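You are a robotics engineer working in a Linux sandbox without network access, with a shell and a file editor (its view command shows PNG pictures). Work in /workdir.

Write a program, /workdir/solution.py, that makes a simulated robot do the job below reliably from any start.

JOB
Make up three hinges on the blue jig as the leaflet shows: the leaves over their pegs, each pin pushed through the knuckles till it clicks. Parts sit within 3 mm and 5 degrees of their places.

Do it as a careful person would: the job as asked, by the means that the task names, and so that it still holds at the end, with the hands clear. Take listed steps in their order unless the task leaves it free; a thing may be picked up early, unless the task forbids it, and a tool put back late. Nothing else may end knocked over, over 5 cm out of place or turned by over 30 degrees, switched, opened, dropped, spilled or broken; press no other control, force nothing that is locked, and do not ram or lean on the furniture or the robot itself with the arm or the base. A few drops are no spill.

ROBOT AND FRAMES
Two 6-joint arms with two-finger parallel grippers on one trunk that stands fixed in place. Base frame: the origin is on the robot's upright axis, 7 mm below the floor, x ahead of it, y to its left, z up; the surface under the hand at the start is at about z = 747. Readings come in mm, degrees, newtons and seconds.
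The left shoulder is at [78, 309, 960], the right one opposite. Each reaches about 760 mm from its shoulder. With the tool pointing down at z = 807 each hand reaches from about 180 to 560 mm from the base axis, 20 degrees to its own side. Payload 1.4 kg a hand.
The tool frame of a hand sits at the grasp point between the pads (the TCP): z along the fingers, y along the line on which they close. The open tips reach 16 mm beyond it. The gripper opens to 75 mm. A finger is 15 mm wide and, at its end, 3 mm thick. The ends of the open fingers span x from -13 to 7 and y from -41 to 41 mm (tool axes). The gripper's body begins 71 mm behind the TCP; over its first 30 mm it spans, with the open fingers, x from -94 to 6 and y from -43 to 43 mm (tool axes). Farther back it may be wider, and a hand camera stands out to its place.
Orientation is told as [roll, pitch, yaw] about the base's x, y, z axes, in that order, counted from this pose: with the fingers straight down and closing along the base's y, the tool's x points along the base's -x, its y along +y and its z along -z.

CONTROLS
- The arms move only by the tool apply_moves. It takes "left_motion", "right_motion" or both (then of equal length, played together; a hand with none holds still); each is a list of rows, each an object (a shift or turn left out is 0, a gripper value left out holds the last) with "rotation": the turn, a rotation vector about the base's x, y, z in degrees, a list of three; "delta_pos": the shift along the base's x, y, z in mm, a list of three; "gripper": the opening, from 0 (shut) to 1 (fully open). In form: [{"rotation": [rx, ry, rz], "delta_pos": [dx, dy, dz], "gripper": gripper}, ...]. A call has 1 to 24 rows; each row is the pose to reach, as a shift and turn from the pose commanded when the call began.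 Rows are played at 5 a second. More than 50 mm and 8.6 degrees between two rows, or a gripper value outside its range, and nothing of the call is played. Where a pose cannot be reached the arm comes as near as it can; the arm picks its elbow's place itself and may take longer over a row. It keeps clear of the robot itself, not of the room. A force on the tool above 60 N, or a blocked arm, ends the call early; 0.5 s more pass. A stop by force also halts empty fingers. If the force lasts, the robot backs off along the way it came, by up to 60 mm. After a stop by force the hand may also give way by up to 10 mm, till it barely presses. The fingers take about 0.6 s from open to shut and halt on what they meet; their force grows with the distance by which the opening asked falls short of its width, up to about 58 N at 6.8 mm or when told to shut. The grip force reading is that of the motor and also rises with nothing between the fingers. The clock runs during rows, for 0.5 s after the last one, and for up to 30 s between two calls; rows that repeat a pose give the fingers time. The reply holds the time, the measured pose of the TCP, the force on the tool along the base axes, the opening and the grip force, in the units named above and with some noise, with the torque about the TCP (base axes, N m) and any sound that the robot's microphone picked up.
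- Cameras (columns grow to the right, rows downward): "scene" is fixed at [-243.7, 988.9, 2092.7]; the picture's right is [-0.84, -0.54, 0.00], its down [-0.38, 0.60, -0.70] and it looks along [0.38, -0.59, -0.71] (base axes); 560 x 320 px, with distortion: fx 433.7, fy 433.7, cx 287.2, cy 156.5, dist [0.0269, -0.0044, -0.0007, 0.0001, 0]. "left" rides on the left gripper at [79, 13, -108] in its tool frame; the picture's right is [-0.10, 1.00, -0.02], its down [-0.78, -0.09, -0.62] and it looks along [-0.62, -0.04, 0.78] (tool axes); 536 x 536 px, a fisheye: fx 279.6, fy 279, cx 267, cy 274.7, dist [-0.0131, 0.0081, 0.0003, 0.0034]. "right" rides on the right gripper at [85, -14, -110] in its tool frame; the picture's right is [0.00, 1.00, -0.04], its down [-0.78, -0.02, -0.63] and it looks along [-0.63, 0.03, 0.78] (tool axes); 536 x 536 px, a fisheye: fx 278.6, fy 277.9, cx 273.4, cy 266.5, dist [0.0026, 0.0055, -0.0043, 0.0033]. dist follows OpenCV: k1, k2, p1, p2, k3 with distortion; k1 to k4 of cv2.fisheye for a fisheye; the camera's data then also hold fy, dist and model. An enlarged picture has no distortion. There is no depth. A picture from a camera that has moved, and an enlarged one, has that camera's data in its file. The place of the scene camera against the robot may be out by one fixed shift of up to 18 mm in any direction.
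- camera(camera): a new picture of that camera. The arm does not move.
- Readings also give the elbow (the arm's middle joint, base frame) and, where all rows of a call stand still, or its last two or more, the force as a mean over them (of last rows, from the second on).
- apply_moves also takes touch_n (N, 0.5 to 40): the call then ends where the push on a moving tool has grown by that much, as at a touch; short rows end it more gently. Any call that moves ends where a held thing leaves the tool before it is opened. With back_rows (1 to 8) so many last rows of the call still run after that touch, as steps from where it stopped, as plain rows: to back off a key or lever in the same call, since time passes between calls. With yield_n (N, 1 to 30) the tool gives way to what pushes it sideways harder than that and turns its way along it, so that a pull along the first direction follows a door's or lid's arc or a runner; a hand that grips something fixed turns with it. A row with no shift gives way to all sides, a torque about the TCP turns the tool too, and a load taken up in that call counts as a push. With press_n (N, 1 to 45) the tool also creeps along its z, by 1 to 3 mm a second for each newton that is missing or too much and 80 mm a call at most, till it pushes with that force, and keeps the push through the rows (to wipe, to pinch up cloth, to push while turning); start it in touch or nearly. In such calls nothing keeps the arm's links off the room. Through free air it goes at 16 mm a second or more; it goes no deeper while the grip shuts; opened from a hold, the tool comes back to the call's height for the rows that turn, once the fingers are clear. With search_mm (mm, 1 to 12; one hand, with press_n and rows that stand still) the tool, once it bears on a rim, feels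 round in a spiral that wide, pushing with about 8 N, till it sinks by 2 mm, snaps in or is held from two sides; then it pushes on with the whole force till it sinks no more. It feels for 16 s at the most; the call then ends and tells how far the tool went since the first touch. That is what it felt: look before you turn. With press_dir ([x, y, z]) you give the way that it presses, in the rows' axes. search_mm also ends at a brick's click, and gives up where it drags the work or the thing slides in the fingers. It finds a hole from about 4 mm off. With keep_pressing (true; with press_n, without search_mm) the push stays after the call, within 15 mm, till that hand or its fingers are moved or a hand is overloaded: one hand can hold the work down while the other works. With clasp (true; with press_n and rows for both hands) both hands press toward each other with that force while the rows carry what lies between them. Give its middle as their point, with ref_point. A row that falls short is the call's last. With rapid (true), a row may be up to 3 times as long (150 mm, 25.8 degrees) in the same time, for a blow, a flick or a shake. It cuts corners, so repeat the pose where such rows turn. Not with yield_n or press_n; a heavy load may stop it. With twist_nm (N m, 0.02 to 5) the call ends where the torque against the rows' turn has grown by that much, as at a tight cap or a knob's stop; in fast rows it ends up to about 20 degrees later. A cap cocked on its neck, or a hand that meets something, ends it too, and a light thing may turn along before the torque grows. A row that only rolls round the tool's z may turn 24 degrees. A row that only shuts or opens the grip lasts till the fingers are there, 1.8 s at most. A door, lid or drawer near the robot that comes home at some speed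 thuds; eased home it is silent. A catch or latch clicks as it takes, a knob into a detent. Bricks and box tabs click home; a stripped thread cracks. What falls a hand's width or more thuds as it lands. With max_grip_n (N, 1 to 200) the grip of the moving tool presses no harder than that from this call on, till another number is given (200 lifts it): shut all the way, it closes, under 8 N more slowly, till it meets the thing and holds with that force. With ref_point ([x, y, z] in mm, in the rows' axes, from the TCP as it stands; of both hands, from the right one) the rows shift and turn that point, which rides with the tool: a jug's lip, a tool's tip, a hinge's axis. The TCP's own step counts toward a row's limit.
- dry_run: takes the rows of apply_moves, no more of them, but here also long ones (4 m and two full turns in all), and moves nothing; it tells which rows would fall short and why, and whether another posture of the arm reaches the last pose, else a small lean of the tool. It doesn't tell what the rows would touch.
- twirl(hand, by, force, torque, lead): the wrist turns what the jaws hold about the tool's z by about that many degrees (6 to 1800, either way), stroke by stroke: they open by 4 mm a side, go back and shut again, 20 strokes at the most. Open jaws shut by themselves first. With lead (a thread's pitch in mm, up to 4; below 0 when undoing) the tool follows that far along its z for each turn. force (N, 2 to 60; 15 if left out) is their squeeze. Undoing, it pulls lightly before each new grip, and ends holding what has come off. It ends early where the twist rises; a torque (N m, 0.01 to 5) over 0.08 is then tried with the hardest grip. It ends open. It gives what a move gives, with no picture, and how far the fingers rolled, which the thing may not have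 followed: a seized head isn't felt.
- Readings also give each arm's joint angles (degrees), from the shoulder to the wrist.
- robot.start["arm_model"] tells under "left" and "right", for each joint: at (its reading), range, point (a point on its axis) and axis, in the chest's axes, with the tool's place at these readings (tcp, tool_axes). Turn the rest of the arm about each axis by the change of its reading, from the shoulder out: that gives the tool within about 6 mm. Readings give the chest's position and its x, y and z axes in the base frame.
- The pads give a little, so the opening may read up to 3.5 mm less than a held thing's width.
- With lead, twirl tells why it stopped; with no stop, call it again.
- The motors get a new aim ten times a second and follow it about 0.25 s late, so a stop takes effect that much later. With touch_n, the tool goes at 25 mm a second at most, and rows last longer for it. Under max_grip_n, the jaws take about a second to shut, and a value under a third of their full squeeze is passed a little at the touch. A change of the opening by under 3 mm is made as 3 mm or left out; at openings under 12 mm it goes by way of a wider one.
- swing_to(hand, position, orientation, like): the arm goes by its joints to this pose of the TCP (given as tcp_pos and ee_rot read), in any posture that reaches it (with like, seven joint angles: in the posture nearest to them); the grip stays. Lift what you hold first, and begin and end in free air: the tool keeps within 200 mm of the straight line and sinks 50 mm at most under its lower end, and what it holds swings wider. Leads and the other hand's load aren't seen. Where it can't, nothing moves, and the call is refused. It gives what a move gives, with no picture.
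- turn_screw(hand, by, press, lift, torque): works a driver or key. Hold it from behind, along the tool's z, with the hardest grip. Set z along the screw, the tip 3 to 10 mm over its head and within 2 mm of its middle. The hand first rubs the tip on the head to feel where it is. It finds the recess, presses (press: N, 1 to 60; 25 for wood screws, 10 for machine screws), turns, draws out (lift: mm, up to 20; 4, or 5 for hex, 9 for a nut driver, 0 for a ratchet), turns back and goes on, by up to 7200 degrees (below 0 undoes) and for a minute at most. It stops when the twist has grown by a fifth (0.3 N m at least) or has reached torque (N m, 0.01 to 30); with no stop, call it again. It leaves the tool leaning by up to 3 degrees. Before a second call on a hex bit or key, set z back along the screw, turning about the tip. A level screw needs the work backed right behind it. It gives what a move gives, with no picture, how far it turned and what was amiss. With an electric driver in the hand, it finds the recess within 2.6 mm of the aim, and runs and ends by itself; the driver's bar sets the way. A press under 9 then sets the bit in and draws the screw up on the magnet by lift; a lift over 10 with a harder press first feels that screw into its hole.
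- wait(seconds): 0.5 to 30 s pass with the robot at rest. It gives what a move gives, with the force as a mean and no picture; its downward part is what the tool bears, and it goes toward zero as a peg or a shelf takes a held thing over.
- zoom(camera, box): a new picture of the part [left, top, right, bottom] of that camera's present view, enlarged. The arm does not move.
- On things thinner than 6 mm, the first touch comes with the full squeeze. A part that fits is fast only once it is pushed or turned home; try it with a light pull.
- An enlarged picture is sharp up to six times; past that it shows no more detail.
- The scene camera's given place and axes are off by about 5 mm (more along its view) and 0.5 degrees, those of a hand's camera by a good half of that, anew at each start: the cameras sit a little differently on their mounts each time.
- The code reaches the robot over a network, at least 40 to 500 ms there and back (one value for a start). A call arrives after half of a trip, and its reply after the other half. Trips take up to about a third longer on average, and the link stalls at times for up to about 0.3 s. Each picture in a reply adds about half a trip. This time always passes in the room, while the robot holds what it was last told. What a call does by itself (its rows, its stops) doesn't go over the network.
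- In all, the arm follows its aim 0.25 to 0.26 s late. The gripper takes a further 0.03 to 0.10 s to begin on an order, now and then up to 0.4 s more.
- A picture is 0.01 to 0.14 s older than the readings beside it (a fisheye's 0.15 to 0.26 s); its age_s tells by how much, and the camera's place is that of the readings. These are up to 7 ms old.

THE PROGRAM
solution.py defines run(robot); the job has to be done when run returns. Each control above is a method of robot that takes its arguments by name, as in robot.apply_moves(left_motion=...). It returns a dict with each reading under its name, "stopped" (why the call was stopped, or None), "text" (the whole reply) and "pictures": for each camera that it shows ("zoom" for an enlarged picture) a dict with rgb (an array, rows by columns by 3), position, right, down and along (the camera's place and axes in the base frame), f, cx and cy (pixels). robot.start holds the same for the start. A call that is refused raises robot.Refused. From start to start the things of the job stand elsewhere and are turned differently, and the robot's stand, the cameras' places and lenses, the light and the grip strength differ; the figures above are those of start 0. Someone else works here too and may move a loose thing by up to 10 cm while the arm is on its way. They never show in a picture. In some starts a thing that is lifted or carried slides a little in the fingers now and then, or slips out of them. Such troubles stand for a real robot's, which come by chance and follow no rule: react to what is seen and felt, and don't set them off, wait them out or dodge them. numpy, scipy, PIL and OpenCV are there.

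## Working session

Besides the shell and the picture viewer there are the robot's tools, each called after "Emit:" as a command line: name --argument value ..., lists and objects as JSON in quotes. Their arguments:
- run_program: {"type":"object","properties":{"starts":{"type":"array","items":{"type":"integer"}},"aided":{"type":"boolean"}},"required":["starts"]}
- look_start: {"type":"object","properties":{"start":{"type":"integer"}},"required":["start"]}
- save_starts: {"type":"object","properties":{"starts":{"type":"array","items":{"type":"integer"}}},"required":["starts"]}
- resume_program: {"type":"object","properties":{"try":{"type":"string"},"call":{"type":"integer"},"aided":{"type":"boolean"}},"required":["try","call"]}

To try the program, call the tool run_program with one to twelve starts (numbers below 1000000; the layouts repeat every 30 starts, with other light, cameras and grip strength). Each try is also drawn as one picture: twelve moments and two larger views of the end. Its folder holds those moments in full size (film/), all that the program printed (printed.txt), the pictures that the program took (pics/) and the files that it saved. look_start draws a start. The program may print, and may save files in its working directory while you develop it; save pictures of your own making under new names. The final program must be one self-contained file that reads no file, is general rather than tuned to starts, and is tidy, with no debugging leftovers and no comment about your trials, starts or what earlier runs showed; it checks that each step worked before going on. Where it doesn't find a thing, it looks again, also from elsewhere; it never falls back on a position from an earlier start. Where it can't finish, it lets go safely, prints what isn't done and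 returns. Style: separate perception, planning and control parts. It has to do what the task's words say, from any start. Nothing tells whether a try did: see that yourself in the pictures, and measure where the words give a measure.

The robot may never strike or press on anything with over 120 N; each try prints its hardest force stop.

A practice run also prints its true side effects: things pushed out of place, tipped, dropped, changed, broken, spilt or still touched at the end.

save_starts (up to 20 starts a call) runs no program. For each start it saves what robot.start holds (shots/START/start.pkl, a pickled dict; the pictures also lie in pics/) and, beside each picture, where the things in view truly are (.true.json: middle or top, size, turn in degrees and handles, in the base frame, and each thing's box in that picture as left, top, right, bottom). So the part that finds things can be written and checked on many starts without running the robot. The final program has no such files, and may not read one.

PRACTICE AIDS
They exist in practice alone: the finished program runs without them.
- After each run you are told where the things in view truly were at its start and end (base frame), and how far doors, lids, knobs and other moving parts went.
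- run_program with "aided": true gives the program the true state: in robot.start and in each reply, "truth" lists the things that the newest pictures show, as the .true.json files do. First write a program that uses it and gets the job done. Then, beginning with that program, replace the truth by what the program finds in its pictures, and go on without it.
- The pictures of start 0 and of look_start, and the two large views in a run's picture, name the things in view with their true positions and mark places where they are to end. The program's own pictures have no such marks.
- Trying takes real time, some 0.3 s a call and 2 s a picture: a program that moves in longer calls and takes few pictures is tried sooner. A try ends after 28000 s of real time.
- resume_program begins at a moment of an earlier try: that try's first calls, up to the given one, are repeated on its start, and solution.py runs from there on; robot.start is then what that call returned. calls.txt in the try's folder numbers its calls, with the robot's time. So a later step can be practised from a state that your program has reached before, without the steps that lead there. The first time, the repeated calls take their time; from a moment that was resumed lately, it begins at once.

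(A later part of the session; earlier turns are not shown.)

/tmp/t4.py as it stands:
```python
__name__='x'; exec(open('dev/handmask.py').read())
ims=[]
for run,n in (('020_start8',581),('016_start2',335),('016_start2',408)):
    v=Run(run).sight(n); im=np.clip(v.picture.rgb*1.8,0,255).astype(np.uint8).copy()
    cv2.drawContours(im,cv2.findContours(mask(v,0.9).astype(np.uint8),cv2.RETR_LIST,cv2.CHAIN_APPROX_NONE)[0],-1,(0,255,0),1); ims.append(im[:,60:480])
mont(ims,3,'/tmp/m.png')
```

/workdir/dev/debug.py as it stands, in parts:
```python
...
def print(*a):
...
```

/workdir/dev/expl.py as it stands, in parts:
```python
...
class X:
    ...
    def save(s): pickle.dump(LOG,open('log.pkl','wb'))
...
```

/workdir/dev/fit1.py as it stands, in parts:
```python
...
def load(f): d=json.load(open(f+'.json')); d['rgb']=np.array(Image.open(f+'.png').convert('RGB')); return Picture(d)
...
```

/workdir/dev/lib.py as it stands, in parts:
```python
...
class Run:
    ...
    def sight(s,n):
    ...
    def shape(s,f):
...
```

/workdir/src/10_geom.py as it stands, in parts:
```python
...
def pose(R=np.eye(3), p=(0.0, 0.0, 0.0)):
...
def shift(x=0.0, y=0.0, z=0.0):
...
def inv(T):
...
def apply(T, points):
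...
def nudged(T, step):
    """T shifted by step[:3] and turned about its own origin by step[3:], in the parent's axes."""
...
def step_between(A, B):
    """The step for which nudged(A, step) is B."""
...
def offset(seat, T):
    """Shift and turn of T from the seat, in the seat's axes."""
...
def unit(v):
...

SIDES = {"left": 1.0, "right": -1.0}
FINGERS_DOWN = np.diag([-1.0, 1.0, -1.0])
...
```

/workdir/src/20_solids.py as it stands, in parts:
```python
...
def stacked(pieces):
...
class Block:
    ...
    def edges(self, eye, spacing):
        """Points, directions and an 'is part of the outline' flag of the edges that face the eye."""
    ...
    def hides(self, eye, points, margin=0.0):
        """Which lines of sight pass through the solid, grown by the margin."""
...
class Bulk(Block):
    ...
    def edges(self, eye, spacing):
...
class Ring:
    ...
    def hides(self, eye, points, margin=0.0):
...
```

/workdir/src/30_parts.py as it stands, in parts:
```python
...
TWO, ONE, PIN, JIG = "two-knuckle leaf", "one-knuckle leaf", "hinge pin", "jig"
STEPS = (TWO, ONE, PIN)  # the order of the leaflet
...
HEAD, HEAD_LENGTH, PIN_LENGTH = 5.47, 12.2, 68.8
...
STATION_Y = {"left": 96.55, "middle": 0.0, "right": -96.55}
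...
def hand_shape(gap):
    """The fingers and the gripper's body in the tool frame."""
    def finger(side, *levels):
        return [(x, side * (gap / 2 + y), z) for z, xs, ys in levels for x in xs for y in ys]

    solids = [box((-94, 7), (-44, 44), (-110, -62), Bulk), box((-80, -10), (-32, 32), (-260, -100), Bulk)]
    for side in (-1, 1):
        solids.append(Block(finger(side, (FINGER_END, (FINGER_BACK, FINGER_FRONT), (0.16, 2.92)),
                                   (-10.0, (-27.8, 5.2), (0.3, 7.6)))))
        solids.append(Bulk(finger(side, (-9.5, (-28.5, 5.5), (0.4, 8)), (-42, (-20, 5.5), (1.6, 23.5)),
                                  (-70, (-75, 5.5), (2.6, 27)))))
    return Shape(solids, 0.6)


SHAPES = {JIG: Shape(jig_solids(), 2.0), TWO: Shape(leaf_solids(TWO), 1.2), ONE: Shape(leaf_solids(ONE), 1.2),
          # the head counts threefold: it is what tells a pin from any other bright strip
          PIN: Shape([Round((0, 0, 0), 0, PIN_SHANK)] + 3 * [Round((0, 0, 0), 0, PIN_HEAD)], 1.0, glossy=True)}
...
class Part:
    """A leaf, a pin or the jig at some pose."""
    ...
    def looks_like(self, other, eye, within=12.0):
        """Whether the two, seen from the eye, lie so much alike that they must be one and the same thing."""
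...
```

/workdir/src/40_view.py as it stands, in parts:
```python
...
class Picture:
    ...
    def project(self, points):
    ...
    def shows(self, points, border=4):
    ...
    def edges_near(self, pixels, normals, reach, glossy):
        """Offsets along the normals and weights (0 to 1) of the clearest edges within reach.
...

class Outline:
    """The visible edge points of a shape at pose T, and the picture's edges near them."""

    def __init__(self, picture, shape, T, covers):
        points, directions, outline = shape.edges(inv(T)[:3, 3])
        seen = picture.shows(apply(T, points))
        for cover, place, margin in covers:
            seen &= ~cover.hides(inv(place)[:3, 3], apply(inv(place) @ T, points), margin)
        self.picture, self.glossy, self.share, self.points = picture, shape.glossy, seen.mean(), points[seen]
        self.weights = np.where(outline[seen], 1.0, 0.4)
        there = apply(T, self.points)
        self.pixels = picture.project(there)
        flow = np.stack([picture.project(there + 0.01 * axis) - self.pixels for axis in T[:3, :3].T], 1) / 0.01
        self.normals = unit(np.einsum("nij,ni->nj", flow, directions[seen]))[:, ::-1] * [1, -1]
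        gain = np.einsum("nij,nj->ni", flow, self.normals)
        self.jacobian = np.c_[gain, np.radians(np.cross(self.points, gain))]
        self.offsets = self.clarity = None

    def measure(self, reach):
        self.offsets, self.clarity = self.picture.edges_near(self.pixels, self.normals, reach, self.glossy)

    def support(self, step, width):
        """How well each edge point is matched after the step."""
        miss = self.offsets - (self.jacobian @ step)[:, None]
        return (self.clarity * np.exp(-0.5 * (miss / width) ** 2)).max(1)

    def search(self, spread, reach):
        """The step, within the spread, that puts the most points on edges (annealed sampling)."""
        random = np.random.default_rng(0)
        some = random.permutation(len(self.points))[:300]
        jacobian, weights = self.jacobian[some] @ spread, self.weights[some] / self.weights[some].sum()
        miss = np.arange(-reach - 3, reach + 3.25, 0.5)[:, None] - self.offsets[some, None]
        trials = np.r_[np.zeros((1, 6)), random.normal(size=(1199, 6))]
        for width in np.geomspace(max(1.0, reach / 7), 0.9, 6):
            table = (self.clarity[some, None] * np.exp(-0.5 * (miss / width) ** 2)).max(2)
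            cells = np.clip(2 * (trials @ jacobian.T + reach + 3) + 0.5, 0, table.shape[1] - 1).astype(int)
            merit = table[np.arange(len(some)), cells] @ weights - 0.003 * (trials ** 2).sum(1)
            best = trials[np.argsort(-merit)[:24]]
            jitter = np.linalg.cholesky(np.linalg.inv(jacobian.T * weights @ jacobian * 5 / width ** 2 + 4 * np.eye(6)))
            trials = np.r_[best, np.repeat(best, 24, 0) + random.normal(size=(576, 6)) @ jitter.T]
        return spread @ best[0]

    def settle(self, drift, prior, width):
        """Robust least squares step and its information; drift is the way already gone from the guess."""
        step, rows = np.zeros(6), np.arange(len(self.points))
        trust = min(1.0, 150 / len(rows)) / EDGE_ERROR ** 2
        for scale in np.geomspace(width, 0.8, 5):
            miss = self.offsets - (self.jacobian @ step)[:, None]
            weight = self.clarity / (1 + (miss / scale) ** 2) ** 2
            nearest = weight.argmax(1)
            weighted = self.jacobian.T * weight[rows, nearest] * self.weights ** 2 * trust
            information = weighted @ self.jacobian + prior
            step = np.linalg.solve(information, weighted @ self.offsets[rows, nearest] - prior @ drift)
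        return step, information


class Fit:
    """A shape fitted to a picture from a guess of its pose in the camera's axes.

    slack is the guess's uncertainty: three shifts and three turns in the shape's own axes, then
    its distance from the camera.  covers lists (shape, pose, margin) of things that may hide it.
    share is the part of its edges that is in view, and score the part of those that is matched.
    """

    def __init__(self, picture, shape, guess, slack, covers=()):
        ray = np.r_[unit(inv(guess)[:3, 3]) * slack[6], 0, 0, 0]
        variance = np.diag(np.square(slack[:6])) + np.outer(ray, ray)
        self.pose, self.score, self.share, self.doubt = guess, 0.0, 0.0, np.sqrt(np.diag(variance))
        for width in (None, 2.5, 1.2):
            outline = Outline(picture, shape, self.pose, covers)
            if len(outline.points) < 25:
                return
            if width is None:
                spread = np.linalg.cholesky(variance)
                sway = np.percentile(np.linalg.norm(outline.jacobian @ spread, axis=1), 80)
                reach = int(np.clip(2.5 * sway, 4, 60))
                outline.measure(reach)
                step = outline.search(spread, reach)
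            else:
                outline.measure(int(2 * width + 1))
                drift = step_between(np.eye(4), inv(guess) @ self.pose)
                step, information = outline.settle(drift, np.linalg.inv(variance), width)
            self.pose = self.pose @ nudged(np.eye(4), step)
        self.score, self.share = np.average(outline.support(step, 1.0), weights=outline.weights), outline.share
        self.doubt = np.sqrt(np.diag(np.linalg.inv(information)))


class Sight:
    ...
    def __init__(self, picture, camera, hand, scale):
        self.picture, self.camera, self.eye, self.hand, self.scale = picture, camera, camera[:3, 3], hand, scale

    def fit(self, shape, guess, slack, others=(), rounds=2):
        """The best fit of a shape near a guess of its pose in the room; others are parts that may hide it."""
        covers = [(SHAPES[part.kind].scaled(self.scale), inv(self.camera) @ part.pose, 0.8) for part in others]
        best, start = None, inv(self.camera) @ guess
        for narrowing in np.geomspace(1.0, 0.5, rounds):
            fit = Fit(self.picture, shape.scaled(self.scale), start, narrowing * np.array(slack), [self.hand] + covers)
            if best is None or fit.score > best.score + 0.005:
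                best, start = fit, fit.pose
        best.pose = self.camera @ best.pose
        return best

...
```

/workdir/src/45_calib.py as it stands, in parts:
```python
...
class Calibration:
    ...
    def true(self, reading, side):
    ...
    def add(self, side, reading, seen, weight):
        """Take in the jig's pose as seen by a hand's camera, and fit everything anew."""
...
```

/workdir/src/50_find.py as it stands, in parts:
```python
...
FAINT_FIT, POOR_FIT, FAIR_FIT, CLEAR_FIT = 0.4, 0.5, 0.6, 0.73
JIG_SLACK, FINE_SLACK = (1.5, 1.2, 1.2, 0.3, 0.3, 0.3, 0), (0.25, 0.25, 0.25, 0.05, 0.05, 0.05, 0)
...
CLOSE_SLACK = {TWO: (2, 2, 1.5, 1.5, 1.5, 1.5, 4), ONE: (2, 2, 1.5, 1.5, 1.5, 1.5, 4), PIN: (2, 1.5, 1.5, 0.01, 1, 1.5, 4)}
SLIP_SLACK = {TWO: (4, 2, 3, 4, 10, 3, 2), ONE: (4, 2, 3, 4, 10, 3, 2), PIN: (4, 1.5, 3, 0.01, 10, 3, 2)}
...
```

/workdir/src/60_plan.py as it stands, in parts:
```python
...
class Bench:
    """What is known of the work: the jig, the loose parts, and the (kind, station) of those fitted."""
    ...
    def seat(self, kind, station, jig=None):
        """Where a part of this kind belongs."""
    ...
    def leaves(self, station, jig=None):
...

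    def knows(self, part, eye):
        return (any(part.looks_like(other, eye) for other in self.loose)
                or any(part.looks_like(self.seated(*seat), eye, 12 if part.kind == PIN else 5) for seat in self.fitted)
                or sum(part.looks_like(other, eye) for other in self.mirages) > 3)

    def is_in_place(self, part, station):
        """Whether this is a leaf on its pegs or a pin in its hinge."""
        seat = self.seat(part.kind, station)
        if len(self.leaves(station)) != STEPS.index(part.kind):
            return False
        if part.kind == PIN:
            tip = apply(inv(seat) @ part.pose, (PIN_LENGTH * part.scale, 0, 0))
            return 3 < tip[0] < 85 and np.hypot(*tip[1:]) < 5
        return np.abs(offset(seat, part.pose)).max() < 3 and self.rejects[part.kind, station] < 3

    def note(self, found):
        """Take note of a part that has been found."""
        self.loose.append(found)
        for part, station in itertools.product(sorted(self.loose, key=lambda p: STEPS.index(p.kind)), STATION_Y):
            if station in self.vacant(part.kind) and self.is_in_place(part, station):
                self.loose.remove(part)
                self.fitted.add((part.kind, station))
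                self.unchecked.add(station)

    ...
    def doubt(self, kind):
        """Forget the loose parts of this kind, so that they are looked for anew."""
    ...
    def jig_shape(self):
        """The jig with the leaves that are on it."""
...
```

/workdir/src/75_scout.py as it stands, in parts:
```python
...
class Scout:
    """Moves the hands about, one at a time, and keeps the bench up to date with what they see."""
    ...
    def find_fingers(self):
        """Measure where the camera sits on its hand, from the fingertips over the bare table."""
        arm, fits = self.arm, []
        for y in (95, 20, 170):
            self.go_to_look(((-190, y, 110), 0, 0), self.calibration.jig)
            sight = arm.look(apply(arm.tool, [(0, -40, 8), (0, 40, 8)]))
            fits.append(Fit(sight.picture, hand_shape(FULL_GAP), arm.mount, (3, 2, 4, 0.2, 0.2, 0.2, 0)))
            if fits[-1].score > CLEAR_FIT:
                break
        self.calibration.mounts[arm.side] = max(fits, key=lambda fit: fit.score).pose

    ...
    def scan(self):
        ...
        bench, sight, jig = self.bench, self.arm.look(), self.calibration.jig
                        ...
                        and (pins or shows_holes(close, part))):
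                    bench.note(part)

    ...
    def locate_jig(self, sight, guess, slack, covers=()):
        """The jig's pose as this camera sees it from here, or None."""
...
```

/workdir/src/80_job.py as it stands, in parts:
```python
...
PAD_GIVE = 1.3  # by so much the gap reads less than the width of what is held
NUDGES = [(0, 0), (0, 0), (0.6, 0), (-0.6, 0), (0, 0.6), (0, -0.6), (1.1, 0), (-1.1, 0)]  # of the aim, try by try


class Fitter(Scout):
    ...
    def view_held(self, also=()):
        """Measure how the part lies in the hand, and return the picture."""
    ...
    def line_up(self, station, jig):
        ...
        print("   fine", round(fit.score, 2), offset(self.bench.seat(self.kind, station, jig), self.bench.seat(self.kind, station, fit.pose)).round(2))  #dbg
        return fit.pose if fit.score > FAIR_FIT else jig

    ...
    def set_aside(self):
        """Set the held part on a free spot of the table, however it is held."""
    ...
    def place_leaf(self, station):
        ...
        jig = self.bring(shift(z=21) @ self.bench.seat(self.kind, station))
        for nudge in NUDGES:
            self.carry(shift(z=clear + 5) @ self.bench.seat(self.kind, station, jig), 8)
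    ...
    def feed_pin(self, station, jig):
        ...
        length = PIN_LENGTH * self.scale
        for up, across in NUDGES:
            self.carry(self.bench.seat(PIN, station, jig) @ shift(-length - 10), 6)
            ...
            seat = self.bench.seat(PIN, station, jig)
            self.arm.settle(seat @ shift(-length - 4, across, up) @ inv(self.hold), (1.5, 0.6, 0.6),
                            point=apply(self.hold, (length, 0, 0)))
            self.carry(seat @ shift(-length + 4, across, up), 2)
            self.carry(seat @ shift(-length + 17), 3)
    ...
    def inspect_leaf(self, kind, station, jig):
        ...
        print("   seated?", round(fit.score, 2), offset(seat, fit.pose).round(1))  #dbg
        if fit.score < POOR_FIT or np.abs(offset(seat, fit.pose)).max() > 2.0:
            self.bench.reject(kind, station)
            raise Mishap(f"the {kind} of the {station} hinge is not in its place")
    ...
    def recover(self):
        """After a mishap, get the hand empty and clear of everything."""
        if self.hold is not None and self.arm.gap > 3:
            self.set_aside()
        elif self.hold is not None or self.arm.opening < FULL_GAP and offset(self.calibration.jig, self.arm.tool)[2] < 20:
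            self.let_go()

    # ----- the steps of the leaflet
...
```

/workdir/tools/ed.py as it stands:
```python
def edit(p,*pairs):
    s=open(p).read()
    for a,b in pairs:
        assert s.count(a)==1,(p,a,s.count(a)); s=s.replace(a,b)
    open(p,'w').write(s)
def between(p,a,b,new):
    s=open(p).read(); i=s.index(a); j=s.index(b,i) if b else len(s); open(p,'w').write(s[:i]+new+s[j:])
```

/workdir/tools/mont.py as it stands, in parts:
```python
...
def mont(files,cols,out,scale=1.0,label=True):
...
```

View /tmp/m.png

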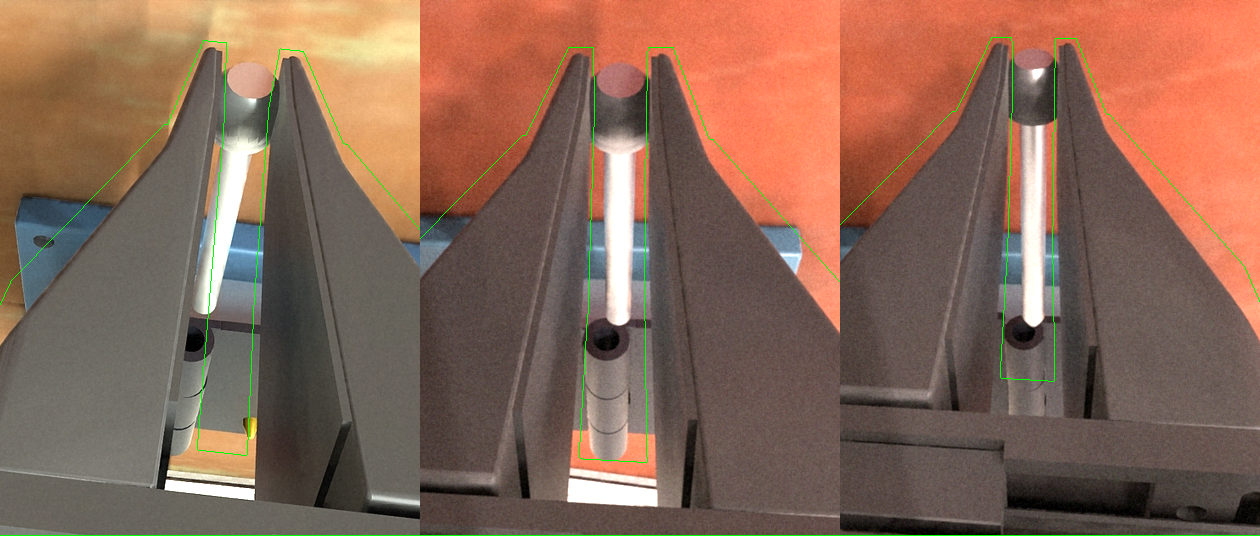

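```bash
cd /workdir && cat > /tmp/e.py <<'EOF'
exec(open('tools/ed.py').read())
edit('src/30_parts.py',
("""(-9.5, (-28.5, 5.5), (0.4, 8)), (-42, (-20, 5.5), (1.6, 23.5)),
                                  (-70, (-75, 5.5), (2.6, 27)))))
""","""(-13, (-34, 5.5), (0.6, 8)), (-54, (0, 5.5), (1.7, 27)),
                                  (-70, (-75, 5.5), (1.7, 26)))))
"""))
EOF
python /tmp/e.py; python /tmp/t4.py; python - <<'EOF'
from PIL import Image
im=Image.open('/tmp/m.png'); im.resize((im.width*2//3,im.height*2//3),Image.LANCZOS).save('/tmp/m.png')
EOF
cat > dev/lineset.py <<'EOF'
exec(open('/workdir/dev/lib.py').read())
np.set_printoptions(precision=1,suppress=True,linewidth=200)
def cases(pats):
    for d in sorted(sum([glob.glob(f'/workdir/runs/{p}_*') for p in pats],[])):
        if not os.path.exists(d+'/dev.txt'): continue
        r=Run(os.path.basename(d)); F=collections.defaultdict(list)
        for f in r.fits: F[f['n']].append(f)
        L=open(d+'/dev.txt').read().split('\n'); fitted=set(); seen=collections.Counter()
        for i,l in enumerate(L):
            m=re.match(r'Trying again: the (two|one)\S* leaf of the (\w+) hinge is not in',l)
            if m: break
            m=re.match(r'\[(\d+)-(\d+)\] \d+s place_(leaf (two|one)|pin) (\w+)',l)
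            if not m: continue
            kind={'two':TWO,'one':ONE,None:PIN}[m[4]]; st=m[5]
            ns=[n for n in range(int(m[1]),int(m[2])) if {kind,'jig'}<={f['name'] for f in F[n]} and n+1 in r.sights and r.sights[n]['gap']<50]
            wide=[n for n in range(int(m[1]),int(m[2])) if n in r.sights][:1]
            seen[kind,st]+=bool(ns)
            if ns and seen[kind,st]<(6 if kind==PIN else 2): yield dict(run=os.path.basename(d),kind=kind,st=st,n=ns[0],wide=wide[0],fitted=set(fitted),held=max([f for f in F[ns[0]] if f['name']==kind],key=lambda f:f['score'])['pose'],old=[f for f in F[ns[0]] if f['name']=='jig'][-1],tries=len(ns))
            if not L[i+1].startswith('Trying'): fitted.add((kind,st))
def setup(c):
    r=Run(c['run']); s=Scout.__new__(Scout); s.bench=b=Bench(); k=s.calibration=b.calibration; k.errors,k.mounts,k.jig,k.scale=r.cal; b.fitted=c['fitted']
    return s,b,k,r.sight(c['wide']),r.sight(c['n']),r.sight(c['n']+1),Part(c['kind'],c['held'],k.scale)
def trial(c):
    s,b,k,v0,v1,v2,held=setup(c); o=lambda T:offset(b.seat(c['kind'],c['st']),b.seat(c['kind'],c['st'],T)); out=[]
    j=s.locate_jig(v0,k.jig,(3,4,3,.7,.7,.7,0),[Part(held.kind,v0.camera@inv(v1.camera)@held.pose,k.scale)])
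    for g in (k.jig if j is None else j,k.jig):
        m=s.locate_jig(v2,g,JIG_SLACK,[held]); f=v1.fit(b.jig_shape(),g if m is None else m,FINE_SLACK,[held]); out.append(np.r_[f.score,o(f.pose)])
    return np.array(out+[np.r_[c['old']['score'],o(c['old']['pose'])]])
if __name__=='__main__':
    import multiprocessing as mp
    C=list(cases(['015','016','019','020'])); print(len(C))
    with mp.Pool(2) as p: R=np.array(p.map(trial,C,4))
    pickle.dump((C,R),open('/tmp/line.pkl','wb'))
    print('scores',R[:,:,0].mean(0).round(3).tolist(),'spread',R[:,0,1:].std(0))
    for c,x in zip(C,R):
        if x[:2,0].min()<0.6 or np.ptp(x[:,1:4],axis=0).max()>0.9: print(c['run'],c['kind'][:3],c['st'],c['n'],c['tries'],(x[:,0]*100).round(),*x[:,1:4])
EOF
time timeout 570 python dev/lineset.py
```

```text
179
scores [0.734, 0.729, 0.695] spread [1.8 1.5 0.8 0.2 0.2 0.2]
015_start10 hin middle 297 1 [76. 75. 63.] [-1.2 -1.9  0.5] [-1.3 -1.9  0.6] [-0.1 -1.7  1. ]
015_start14 hin left 278 1 [56. 56. 67.] [ 1.8 -0.1  1.2] [ 1.8 -0.   1.2] [0.7 0.1 1.9]
015_start14 hin right 405 1 [70. 41.  0.] [0.7 2.9 0.1] [-1.3  0.2  1.2] [-0.1  1.4  0.3]
015_start3 hin right 244 1 [65. 60.  0.] [-2.   2.6 -0. ] [-3.5  2.7  0.3] [-4.6  2.1  1.3]
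015_start4 one right 192 2 [23. 23. 24.] [-0.2  2.1  1.3] [-0.4  2.   1.3] [-0.2  2.1  1.3]
015_start5 hin right 252 1 [66. 67. 73.] [-2.5  2.7 -0.3] [-2.4  2.7 -0.4] [-3.7  3.   0.4]
015_start5 hin middle 358 1 [52. 53. 55.] [0.7 0.4 2.4] [0.6 0.4 2.4] [0.9 0.3 2.2]
015_start9 hin middle 300 3 [52. 52. 61.] [-0.8 -2.3  0. ] [-0.7 -2.3  0. ] [-0.4 -2.5  0.5]
016_start2 hin left 335 8 [63. 64. 31.] [-0.2 -0.8  0.9] [-0.  -0.8  0.9] [-4.1  1.8  3.1]
016_start2 hin left 438 8 [62. 62. 36.] [-0.6 -0.9  1.8] [-0.6 -0.8  1.9] [-5.2  1.9  4. ]
016_start2 hin left 526 8 [59. 59. 30.] [-1.  -1.3  1.8] [-1.  -1.3  1.8] [-3.9  1.1  2.8]
016_start2 hin left 617 8 [56. 56. 35.] [ 0.2 -0.5  1.5] [ 0.1 -0.5  1.6] [-4.5  1.9  3.7]
016_start2 hin left 710 6 [56. 58. 43.] [-0.3 -0.8  1.8] [-0.8 -1.   2. ] [-4.1  1.5  3.2]
019_start1 one right 439 8 [50. 50. 50.] [-0.5 -0.6  0.1] [-0.5 -0.6  0.1] [-0.5 -0.6  0.1]
019_start11 hin middle 530 1 [62. 59. 56.] [0.7 0.4 3. ] [0.6 0.4 3.3] [1.3 0.6 2.8]
019_start12 one middle 409 1 [60. 73. 73.] [ 0.5  1.5 -1.5] [-0.3  1.1 -0.3] [-0.3  1.1 -0.3]
019_start12 one right 440 8 [49. 49. 49.] [-0.9  0.7  0.2] [-0.9  0.7  0.1] [-0.8  0.7  0.1]
019_start15 hin right 548 1 [65. 71. 74.] [-0.7  0.1  1. ] [-2.4  0.3  1. ] [-0.4  0.6  0.4]
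019_start15 hin left 615 1 [56. 56. 63.] [ 0.1 -4.7  0.9] [-0.1 -4.7  1. ] [-0.3 -4.8  1.1]
019_start4 hin right 489 1 [71. 62.  0.] [0.1 4.5 0.1] [-1.   4.4 -0.2] [-1.7  3.7  0.6]
019_start4 hin left 551 1 [60. 60. 32.] [ 0.8 -0.   1.8] [ 1.5 -0.2  1.2] [-3.7 -0.2  1. ]
020_start13 hin middle 457 1 [58. 59.  0.] [ 0.7 -1.1  0.6] [ 0.7 -1.   0.6] [ 1.2 -0.7  0.8]
020_start13 hin right 543 1 [74. 73.  0.] [-0.2 -0.2  0.2] [-0.2 -0.2  0.2] [-1.2 -0.4  0.6]
020_start16 one left 327 5 [73.  8. 73.] [14.4 -4.5  2.3] [ 0.6 -0.1  0.5] [14.4 -4.5  2.3]
020_start16 hin right 478 1 [58. 60. 35.] [-2.2  2.7  1.2] [-1.6  2.6  1. ] [-4.7 -0.   3. ]
020_start3 hin right 578 1 [79. 79.  0.] [-2.9  1.5  0.3] [-2.7  1.5  0.2] [-5.8 -0.1  1.5]
020_start3 hin middle 698 1 [61. 60. 67.] [-0.3  2.2  0.2] [-0.   2.1  0.5] [0.9 1.8 0.8]
real	1m45.583s
user	3m18.693s
sys	0m2.307s
```

View /tmp/m.png

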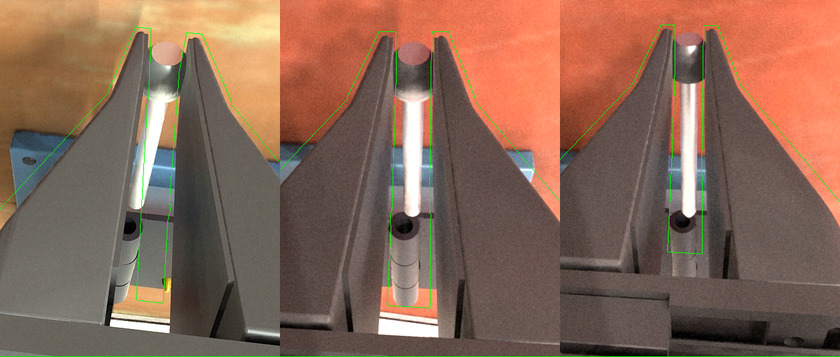

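```bash
cd /workdir && cp -r src /tmp/src_before_joint && cat > /tmp/e.py <<'EOF'
exec(open('tools/ed.py').read())
between('src/40_view.py','class Outline:','    def support(','''class Outline:
    """The visible edge points of a shape at pose T, and the edges near them in pictures taken from one place."""

    def __init__(self, pictures, shape, T, covers):
        points, directions, outline = shape.edges(inv(T)[:3, 3])
        there, free = apply(T, points), np.ones(len(points), bool)
        for cover, place, margin in covers:
            free &= ~cover.hides(inv(place)[:3, 3], apply(inv(place), there), margin)
        self.glossy, self.traces, pieces = shape.glossy, [], []
        for picture in pictures:
            seen = free & picture.shows(there)
            pixels = picture.project(there[seen])
            flow = np.stack([picture.project(there[seen] + 0.01 * axis) - pixels for axis in T[:3, :3].T], 1) / 0.01
            normals = unit(np.einsum("nij,ni->nj", flow, directions[seen]))[:, ::-1] * [1, -1]
            gain = np.einsum("nij,nj->ni", flow, normals)
            self.traces.append((picture, pixels, normals))
            pieces.append((np.c_[gain, np.radians(np.cross(points[seen], gain))], np.where(outline[seen], 1.0, 0.4)))
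        self.jacobian, self.weights = stacked(pieces)
        self.share = len(self.weights) / len(points) / len(pictures)
        self.offsets = self.clarity = None

    def measure(self, reach):
        self.offsets, self.clarity = stacked([picture.edges_near(pixels, normals, reach, self.glossy)
                                              for picture, pixels, normals in self.traces])

''')
edit('src/40_view.py',("random.permutation(len(self.points))","random.permutation(len(self.weights))"),
("np.arange(len(self.points))","np.arange(len(self.weights))"),
("A shape fitted to a picture from","A shape fitted to pictures from"),
("def __init__(self, picture, shape, guess","def __init__(self, pictures, shape, guess"),
("Outline(picture, shape, self.pose","Outline(pictures, shape, self.pose"),
("len(outline.points) < 25","len(outline.weights) < 25"),
("""        self.picture, self.camera, self.eye, self.hand, self.scale = picture, camera, camera[:3, 3], hand, scale
""","""        self.picture, self.camera, self.eye, self.hand, self.scale = picture, camera, camera[:3, 3], hand, scale
        self.more = []  # further pictures from the same place
"""),
("""        best, start = None, inv(self.camera) @ guess
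""","""        best, start, pictures = None, inv(self.camera) @ guess, [self.picture] + self.more
"""),
("Fit(self.picture, shape.scaled","Fit(pictures, shape.scaled"))
edit('src/75_scout.py',("Fit(sight.picture,","Fit([sight.picture],"))
EOF
python /tmp/e.py; cat > /tmp/t5.py <<'EOF'
__name__='x'; exec(open('dev/lineset.py').read()); __name__='__main__'
C,R0=pickle.load(open('/tmp/line.pkl','rb')); I=[i for i,c in enumerate(C) if c['kind']==PIN]
def trial2(i):
    c=C[i]; s,b,k,v0,v1,v2,held=setup(c); o=lambda T:offset(b.seat(c['kind'],c['st']),b.seat(c['kind'],c['st'],T)); out=[]; sh=b.jig_shape()
    both=copy.copy(v1); both.more=[v2.picture]; rng=np.random.default_rng(0)
    for t in range(4):
        g=k.jig@nudged(np.eye(4),np.r_[R0[i,0,1:4],0,0,0]+rng.normal(size=6)*[1.2,1,1,.3,.3,.3])
        m=s.locate_jig(v2,g,JIG_SLACK,[held]); m=g if m is None else m
        fs=[v1.fit(sh,m,FINE_SLACK,[held]),both.fit(sh,m,np.array(JIG_SLACK)*.5,[held],3),both.fit(sh,g,JIG_SLACK,[held],4)]
        out.append([np.r_[f.score,o(f.pose)] for f in fs])
    return out
import multiprocessing as mp
with mp.Pool(2) as p: R=np.array(p.map(trial2,I,2))
pickle.dump((I,R),open('/tmp/joint.pkl','wb'))
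np.set_printoptions(precision=2)
for m in range(3):
    sp=np.ptp(R[:,:,m,1:4],axis=1); print(m,R[:,:,m,0].mean().round(3),R[:,:,m,0].min().round(2),'mean range',sp.mean(0),'max',sp.max(0),'n>0.8',(sp[:,1:].max(1)>.8).sum(),'mean',R[:,:,m,1:4].mean((0,1)))
for i,x in zip(I,R):
    if C[i]['run'] in('020_start8','016_start2'): print(C[i]['run'],C[i]['n'],*np.median(x[:,:,1:4],0))
EOF
time timeout 570 python /tmp/t5.py
```

```text
0 0.659 0.52 mean range [0.46 0.08 0.21] max [2.56 0.33 1.82] n>0.8 1 mean [-0.38  0.27  0.93]
1 0.628 0.5 mean range [0.34 0.05 0.15] max [2.52 0.23 1.22] n>0.8 1 mean [-0.29  0.31  0.99]
2 0.629 0.5 mean range [0.41 0.08 0.19] max [1.56 0.46 0.8 ] n>0.8 1 mean [-0.26  0.3   0.99]
016_start2 335 [-0.24 -0.78  0.92] [-0.05 -0.78  0.95] [-0.03 -0.73  1.06]
016_start2 438 [-0.77 -0.88  1.89] [-1.23 -0.97  2.16] [-1.25 -0.99  2.14]
016_start2 526 [-1.02 -1.34  1.84] [-1.13 -1.36  1.88] [-1.43 -1.4   2.  ]
016_start2 617 [ 0.09 -0.54  1.56] [-0.14 -0.68  1.55] [-0.12 -0.64  1.33]
016_start2 710 [-0.6  -0.92  1.94] [-0.75 -0.92  1.98] [-0.79 -0.93  2.01]
016_start2 807 [1.31 0.8  0.4 ] [1.13 0.83 0.52] [1.14 0.82 0.51]
016_start2 888 [0.49 0.74 0.66] [0.38 0.76 0.78] [0.49 0.75 0.78]
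real	1m31.398s
user	2m58.038s
sys	0m0.510s
```

```bash
cd /workdir && cp /tmp/src_before_joint/*.py src/ && cat > /tmp/t6.py <<'EOF'
__name__='x'; exec(open('dev/lineset.py').read())
r=Run('020_start8')
for n in (581,591,689,717):
    c=dict(run='020_start8',kind=PIN,st='right',n=n,wide=n,fitted={(kd,st) for kd in (TWO,ONE) for st in STATION_Y},held=[f for f in r.fits if f['n']==n and f['name']==PIN][0]['pose'])
    s,b,k,v0,v1,v2,held=setup(c); o=lambda T:offset(b.seat(PIN,'right'),b.seat(PIN,'right',T))
    old=[f for f in r.fits if f['n']==n and f['name']=='jig'][0]['pose']
    m=s.locate_jig(v2,old,JIG_SLACK,[held]); f=v1.fit(b.jig_shape(),m,FINE_SLACK,[held]); p=v1.fit(SHAPES[PIN],held.pose,CLOSE_SLACK[PIN],rounds=3); L=shift(PIN_LENGTH*k.scale)
    print(n,o(old),o(f.pose),round(f.score,2),'pin tip change',offset(held.pose@L,p.pose@L)[:3],round(p.score,2),p.doubt[4].round(2))
EOF
python /tmp/t6.py
```

```text
581 [-1.8  1.2  1.1 -0.2 -0.2 -0.1] [-1.   1.3  1.7 -0.2 -0.1 -0. ] 0.62 pin tip change [-0.2 -0.1 -0. ] 0.86 0.27
591 [-1.9  1.3  0.9 -0.2 -0.3 -0. ] [-2.1  1.3  1.1 -0.2 -0.4 -0. ] 0.59 pin tip change [-0.3 -0.  -0.1] 0.85 0.29
689 [-2.2  1.3  1.  -0.1 -0.3 -0.1] [-1.8  1.1  0.7 -0.1 -0.3 -0.1] 0.61 pin tip change [-0.1 -0.  -0.2] 0.87 0.29
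717 [-1.9  1.3  1.1 -0.2 -0.3 -0.1] [-1.6  1.1  0.9 -0.2 -0.3 -0.1] 0.62 pin tip change [-0.1 -0.  -0.2] 0.85 0.28
```

```bash
cd /workdir && cat > /tmp/t7.py <<'EOF'
__name__='x'; exec(open('dev/lineset.py').read())
r=Run('020_start8'); ims=[]
h=r.sights[581]; hold=inv(h['camera'])@[f for f in r.fits if f['n']==581 and f['name']==PIN][0]['pose']
b=Bench(); k=b.calibration; k.errors,k.mounts,k.jig,k.scale=r.cal
for n in (582,589,603,638,701,772):
    n=min(m for m in r.sights if m>=n); v=r.sight(n); T=v.camera@hold; p=v.fit(SHAPES[PIN],T,SLIP_SLACK[PIN],rounds=3); L=shift(PIN_LENGTH*k.scale)
    j=[f for f in r.fits if f['n']==n and f['name']=='jig'][-1]['pose']
    print(n,round(p.score,2),offset(T,p.pose),offset(b.seat(PIN,'right',j),p.pose@L)[:3])
    u=v.picture.project(apply(inv(v.camera),b.seat(PIN,'right',j)[:3,3])).astype(int)
    im=np.clip(v.picture.rgb*2,0,255).astype(np.uint8)[u[1]-60:u[1]+30,u[0]-20:u[0]+25]; ims.append(cv2.resize(im,None,fx=4.5,fy=4.5,interpolation=cv2.INTER_CUBIC))
mont(ims,6,'/tmp/m.png')
EOF
python /tmp/t7.py
```

```text
582 0.72 [ 2.4  0.2 -1.8  0.  -0.5 -0.1] [-9.2  1.  -3.9]
589 0.73 [ 2.7  0.1 -2.   0.  -1.5 -0.2] [ 4.9  1.1 -7.6]
603 0.72 [ 2.5  0.1 -1.9 -0.  -1.7 -0.2] [ 4.6  0.9 -7.9]
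638 0.75 [ 2.4  0.  -1.9 -0.  -1.5 -0. ] [10.9  0.6 -8.1]
701 0.79 [ 1.1  0.  -2.6 -0.  -1.3 -0.5] [ 4.3  1.3 -6.8]
772 0.8 [ 0.8  0.1 -2.1  0.  -2.2 -0.4] [17.   0.2  1.5]
```

View /tmp/m.png

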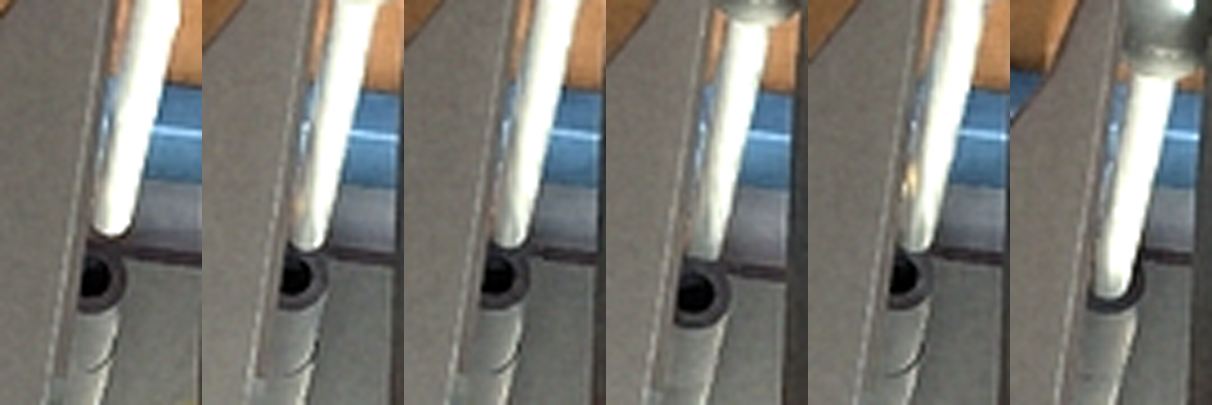

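```bash
cd /workdir && cat > dev/leafstat.py <<'EOF'
exec(open('/workdir/dev/lib.py').read())
np.set_printoptions(precision=1,suppress=True,linewidth=200)
rows=[]
for d in sorted(sum([glob.glob(f'/workdir/runs/{p}_*') for p in sys.argv[1:]],[])):
    if not os.path.exists(d+'/log.pkl') or d.endswith(('019_start1','019_start12')): continue
    r=Run(os.path.basename(d)); b=Bench(); k=b.calibration; k.errors,k.mounts,k.jig,k.scale=r.cal
    F=collections.defaultdict(list)
    for f in r.fits: F[f['n']].append(f)
    for n,K in itertools.product(sorted(r.sights),(TWO,ONE)):
        names=[f['name'] for f in F[n]]
        if K in names and 'jig' in names and n+1 in r.sights and r.sights[n]['gap']<50:
            h=r.sights[n]; side=h['side']; tool=h['camera']@h['mount']
            hold=inv(tool)@max([f for f in F[n] if f['name']==K],key=lambda f:f['score'])['pose']
            fj=[f for f in F[n] if f['name']=='jig'][-1]; jig=fj['pose'] if fj['score']>0.6 else F[n+1][-1]['pose']
            m=n+2; P=[]
            while m in r.calls and m not in r.sights and r.calls[m][1][side+'_motion'][-1]['gripper']==0:
                rep=r.calls[m][2]; R=Rotation.from_euler("xyz",rep[f"{side}_ee_rot"],degrees=True).as_matrix(); T=pose(R@FINGERS_DOWN,rep[f"{side}_tcp_pos"])
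                P.append(min((offset(b.seat(K,st,jig),k.true(T,side)@hold) for st in STATION_Y),key=np.linalg.norm)); m+=1
            if len(P)>=3: rows.append((os.path.basename(d),n,len(P)-2,P[-3],P[-2],P[-1],K,side))
for K in (TWO,ONE):
    X=[x for x in rows if x[6]==K]; A=np.array([np.r_[x[2],x[3],x[4],x[5]] for x in X]); ok=A[:,15]<5
    print(K,len(A),ok.sum(),'ok; settle calls',A[:,0].mean(),'after settle',A[ok,1:7].mean(0),A[ok,1:7].std(0)); print(' mid',A[ok,7:13].mean(0),A[ok,7:13].std(0),'end',A[ok,13:].mean(0),A[ok,13:].std(0))
    for x,o in zip(X,ok):
        if not o: print(x[0],x[1],x[7][0],x[2],x[3][:3],x[4])
EOF
python dev/leafstat.py 015 016 019 020
```

```text
two-knuckle leaf 94 80 ok; settle calls 6.648936170212766 after settle [-0.5  0.3  8.5  0.1  0.2 -0. ] [0.7 0.5 1.3 0.1 0.1 0.1]
 mid [-0.3  0.2  2.8  0.  -0.   0. ] [0.3 0.5 1.1 0.1 0.2 0.1] end [-0.2  0.2  1.8  0.   0.   0. ] [0.4 0.5 1.1 0.1 0.2 0.1]
015_start9 128 r 8 [ 0.8 -0.  11.5] [ 4.1  1.1  8.4  0.  -0.4 -0.2]
015_start9 140 r 8 [ 1.2  0.9 12.1] [ 3.1  0.8  8.7  0.1 -0.8 -0.1]
015_start9 152 r 8 [ 0.9  0.1 11.5] [ 2.1  0.7  8.4  0.  -0.4 -0.1]
015_start9 164 r 2 [-0.6 -0.1  9.4] [ 0.3  0.3  6.9  0.1 -0.2 -0. ]
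016_start15 914 r 4 [-0.4 -0.1  9.2] [ 0.7 -0.4  5.4  0.  -0.1 -0. ]
016_start15 945 r 2 [ 0.2 -0.3  9.1] [ 0.4 -0.   5.7  0.1 -0.1 -0.1]
016_start15 974 r 5 [-0.5 -0.2  8.6] [ 0.6  0.1  5.6  0.1 -0.3  0. ]
016_start15 1019 r 9 [ 0.6 -0.1  5.9] [ 0.8 -0.4  5.7  0.  -0.2  0. ]
016_start15 1032 r 8 [-0.8 -0.7  6.4] [ 0.6  0.3  5.8 -0.1  0.   0.1]
016_start15 1102 r 8 [-0.9 -0.5  9.7] [ 0.2  0.4  6.  -0.1  0.1  0.1]
016_start15 1137 r 8 [-1.4 -1.4  7.4] [ 0.3  0.1  5.5  0.  -0.1  0. ]
016_start15 1172 r 8 [-0.1 -0.1  9.1] [ 1.  -0.4  5.4  0.1 -0.1  0.1]
016_start15 1207 r 5 [-0.1 -0.3  8.9] [ 0.6 -0.1  5.5  0.2 -0.4  0.1]
016_start15 1239 r 9 [ 0.9 -0.4  5.9] [ 0.8 -0.   5.7 -0.  -0.  -0.1]
one-knuckle leaf 84 55 ok; settle calls 6.0 after settle [-0.5 -0.2 12.4 -0.   0.1 -0. ] [0.7 0.5 1.  0.1 0.1 0.1]
 mid [-0.7 -0.3  5.9 -0.   0.1  0. ] [0.4 0.6 1.2 0.1 0.1 0.1] end [-0.3 -0.1  1.   0.   0.1  0. ] [0.4 0.4 0.8 0.1 0.1 0.1]
015_start4 192 r 6 [1.  0.5 9.1] [ 1.4  0.2  8.9  0.  -0.2 -0. ]
015_start5 214 r 5 [ 0.1 -0.2 14.7] [ 0.9  0.1 12.   0.1 -0.2  0.1]
016_start1 432 l 5 [ 3.6 -4.   9.2] [ 5.  -5.4  8.  -1.  -1.2  0.2]
016_start16 239 r 8 [-1.2  0.4 13. ] [ 1.   1.9 11.2  0.3 -0.4  0.1]
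016_start16 251 r 8 [ 0.   0.  12.6] [ 0.3  1.8 10.1  0.3 -0.3  0.1]
016_start16 263 r 8 [-1.7 -0.7 12.3] [ 0.5  1.3 10.8  0.1 -0.1 -0.1]
016_start2 282 r 8 [-0.3 -0.4 11.6] [-1.2  0.4 10.9 -0.   0.3  0.1]
019_start11 212 l 6 [-0.3  0.4 12.1] [ 2.3 -2.3 10.3 -0.5 -0.6 -0.2]
019_start11 222 l 2 [ 0.4 -0.1 12.2] [ 2.3 -2.5 10.1 -0.5 -0.6 -0.1]
019_start11 228 l 1 [ 0.7 -0.3 12.5] [ 2.1 -1.7 10.2 -0.3 -0.3  0.2]
019_start15 392 r 9 [ 1.9 -0.8  8.9] [ 3.1 -0.9  8.5  0.2 -0.6 -0. ]
019_start16 226 r 4 [-0.5  0.1 13.1] [ 1.2  0.6 10.9  0.3 -0.3  0. ]
019_start16 294 r 8 [-3.1 -4.  10.9] [-2.4 -3.5 10.5 -0.1 -0.  -0. ]
019_start16 306 r 9 [-8.2 -7.7  8.8] [-6.3 -7.2  8.4  0.1  0.   0.1]
019_start16 319 r 9 [-7.2 -7.9  6.7] [-7.7 -8.3  6.2 -0.1  0.1  0. ]
019_start16 332 r 9 [-11.6 -11.1   7.3] [ -9.  -10.7   7.8  -0.1  -0.2   0.2]
019_start4 333 r 5 [ 0.1  0.1 12.8] [ 1.5  1.  10.7  0.2 -0.4 -0.2]
019_start4 342 r 3 [-0.4 -0.6 12.7] [ 1.1  0.8 10.5  0.3 -0.4 -0.3]
020_start12 393 l 7 [ 0.   0.4 13.3] [ 2.8 -0.8 11.1  0.1 -0.7  0. ]
020_start13 365 r 8 [ 0.9  0.4 13.5] [ 0.4 -0.   7.6 -0.1 -0.1 -0. ]
020_start16 298 r 6 [-0.2 -0.3 13.1] [ 1.6  0.8 10.5  0.1 -0.3  0. ]
020_start16 327 r 8 [-0.8 -2.4 10.8] [-1.5 -1.  10.8 -0.4  0.2  0.1]
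020_start16 339 r 3 [-0.4  0.3 12.4] [-0.1  0.9 11.7  0.1 -0.2 -0.1]
020_start16 346 r 8 [-0.1  0.2 11.3] [-0.7 -0.3 10.4  0.1 -0.1  0.1]
020_start16 358 r 7 [-0.4 -0.3 12.1] [-0.3  0.2 12.2  0.1 -0.1 -0.1]
020_start8 268 l 8 [-1.   0.3 12.9] [ 3.1 -2.1 11.5 -0.4 -0.8 -0. ]
020_start9 795 r 8 [-0.1 -0.4 13.6] [ 1.4 -0.1 11.4  0.1 -0.3 -0. ]
020_start9 807 r 8 [-1.1 -0.5 13.7] [ 1.3 -0.3 11.5  0.1 -0.5 -0.1]
020_start9 819 r 8 [-0.3  0.  13.5] [ 2.6  0.  11.2  0.1 -0.7 -0.1]
```

```bash
cd /workdir && cat > /tmp/e.py <<'EOF'
exec(open('tools/ed.py').read())
edit('src/80_job.py',
("""NUDGES = [(0, 0), (0, 0), (0.6, 0), (-0.6, 0), (0, 0.6), (0, -0.6), (1.1, 0), (-1.1, 0)]  # of the aim, try by try
""","""
# Shifts of the aim, try by try.  The soft wrist slides a blocked leaf outward and a blocked pin downward,
# so it is better to err toward the robot with a leaf, and upward with a pin.
LEAF_NUDGES = [(-0.3, 0), (-1.0, 0), (-0.5, 0), (0.4, 0), (-0.6, 0.7), (-0.6, -0.7), (-1.7, 0), (1.1, 0)]
PIN_NUDGES = [(0, 0.8), (0, 2.2), (0, 0.3), (1, 1.5), (-1, 1.5), (0, 3.4), (0, -1), (0, -2)]
"""),
("for nudge in NUDGES:","for nudge in LEAF_NUDGES:"),
("for up, across in NUDGES:","for nudge in PIN_NUDGES:"),
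("shift(-length - 4, across, up)","shift(-length - 4, *nudge)"),("shift(-length + 4, across, up)","shift(-length + 4, *nudge)"),
("""        if fit.score < POOR_FIT or np.abs(offset(seat, fit.pose)).max() > 2.0:
""","""        if fit.score < POOR_FIT or not coincide(seat, fit.pose, sight.eye, 2.0):
"""),
("""        if self.hold is not None and self.arm.gap > 3:
            self.set_aside()
""","""        if self.hold is not None and self.arm.gap > 3:
            with contextlib.suppress(Mishap):
                self.view_held()
            self.set_aside()
"""),
("return fit.pose if fit.score > FAIR_FIT else jig","return fit.pose if fit.score > POOR_FIT else jig"))
edit('src/10_geom.py',("""SIDES = {""",'''def coincide(A, B, eye, within):
    """Whether two poses, seen from the eye, agree within so many mm and 2.5 degrees.  Depth counts for less."""
    step, ray = step_between(A, B), unit(A[:3, 3] - eye)
    return np.linalg.norm(step[:3] - 0.65 * (step[:3] @ ray) * ray) < within and np.linalg.norm(step[3:]) < 2.5


SIDES = {'''))
between('src/60_plan.py','    def knows(','    def note(','''    def knows(self, part, eye):
        """Whether what is seen from the eye has been noted before, as a part or as a mirage."""
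        seated = [self.seated(kind, station) for kind, station in self.fitted if kind == part.kind]
        return (any(part.looks_like(other, eye) for other in self.loose)
                or any(part.looks_like(other, eye, 12 if part.kind == PIN else 5) for other in seated)
                or any(coincide(other.pose, part.pose, eye, 12) for other in seated)
                or sum(part.looks_like(other, eye) for other in self.mirages) > 3)

    def is_in_place(self, part, station, eye):
        """Whether this seems to be a leaf on its pegs or a pin in its hinge."""
        seat = self.seat(part.kind, station)
        if len(self.leaves(station)) != STEPS.index(part.kind):
            return False
        if part.kind == PIN:
            tip = apply(inv(seat) @ part.pose, (PIN_LENGTH * part.scale, 0, 0))
            return 3 < tip[0] < 85 and np.hypot(*tip[1:]) < 7
        return coincide(seat, part.pose, eye, 7) and self.rejects[part.kind, station] < 3

''')
edit('src/60_plan.py',("def note(self, found):","def note(self, found, eye):"),("self.is_in_place(part, station):","self.is_in_place(part, station, eye):"))
edit('src/75_scout.py',("bench.note(part)","bench.note(part, sight.eye)"))
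EOF
python /tmp/e.py && tools/build.sh dev/debug.py && python -c "import solution" && cat dev/losttest.py | head -30
```

```text
exec(open('/workdir/dev/lib.py').read())
from multiprocessing import Pool
np.set_printoptions(precision=1,suppress=True,linewidth=200)
C=pickle.load(open('/tmp/lost.pkl','rb'))
def right(c,p,tol=6):
    t=c['t']; d=p.corners.mean(0)-c['centre']
    ax=abs(90-np.degrees(np.arccos(abs(p.pose[2,0]))))
    return p.kind==c['kind'] and np.linalg.norm(d)<tol+3 and abs(ax-abs(90-t['tilt']))<5 and (tilt(p.pose)<90)!=(c['run']=='018_start47' and c['ns']==C[38]['ns'])
def one(i):
    c=C[i]; r=Run(c['run']); out=[]
    for k in range(4):
        n,z=c['ns'][2*k:2*k+2]; v=r.sight(n); h=r.sights[n]; tool=h['camera']@h['mount']; pads=h['jig'][2,3]
        t0=time.time(); G=spot_parts(v,np.r_[tool[:2,3],pads+(-11 if c['centre'][2]<pads+3 else 6)],170,False); e=v.camera[:3,3]
        j=[j for j,g in enumerate(G) if np.linalg.norm(np.cross(g.corners.mean(0)-e,unit(c['centre']-e)))<18]
        res='-'; P=None
        for q in j[:2]:
            p=identify(r.sight(z),G[q],pads)
            if p is None: res=f'{q}n'; continue
            s=best_match(r.sight(z),[p],(.3,.3,.3,.3,.3,.3,0),1)[0]
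            other=any(right(dict(c,t=t,kind=t['name'],centre=apply(c['M'],t['centre'])),p) for t in c['others'])
            hs=r.sight(z).fit(HOLES[p.kind],p.pose,FINE_SLACK,(),1).score
            if hs<.65: print('holes',i,k,round(s,2),round(hs,2))
            res=f'{q}:{s*100:.0f}'+('' if right(c,p) else 'o' if other else 'X')
            if right(c,p): P=p.pose; break
        out.append((res,P,time.time()-t0))
    return out
if __name__=='__main__':
    idx=[int(a) for a in sys.argv[1:]] or range(len(C))
    R=Pool(2).map(one,idx,1)
    for i,o in zip(idx,R):
```

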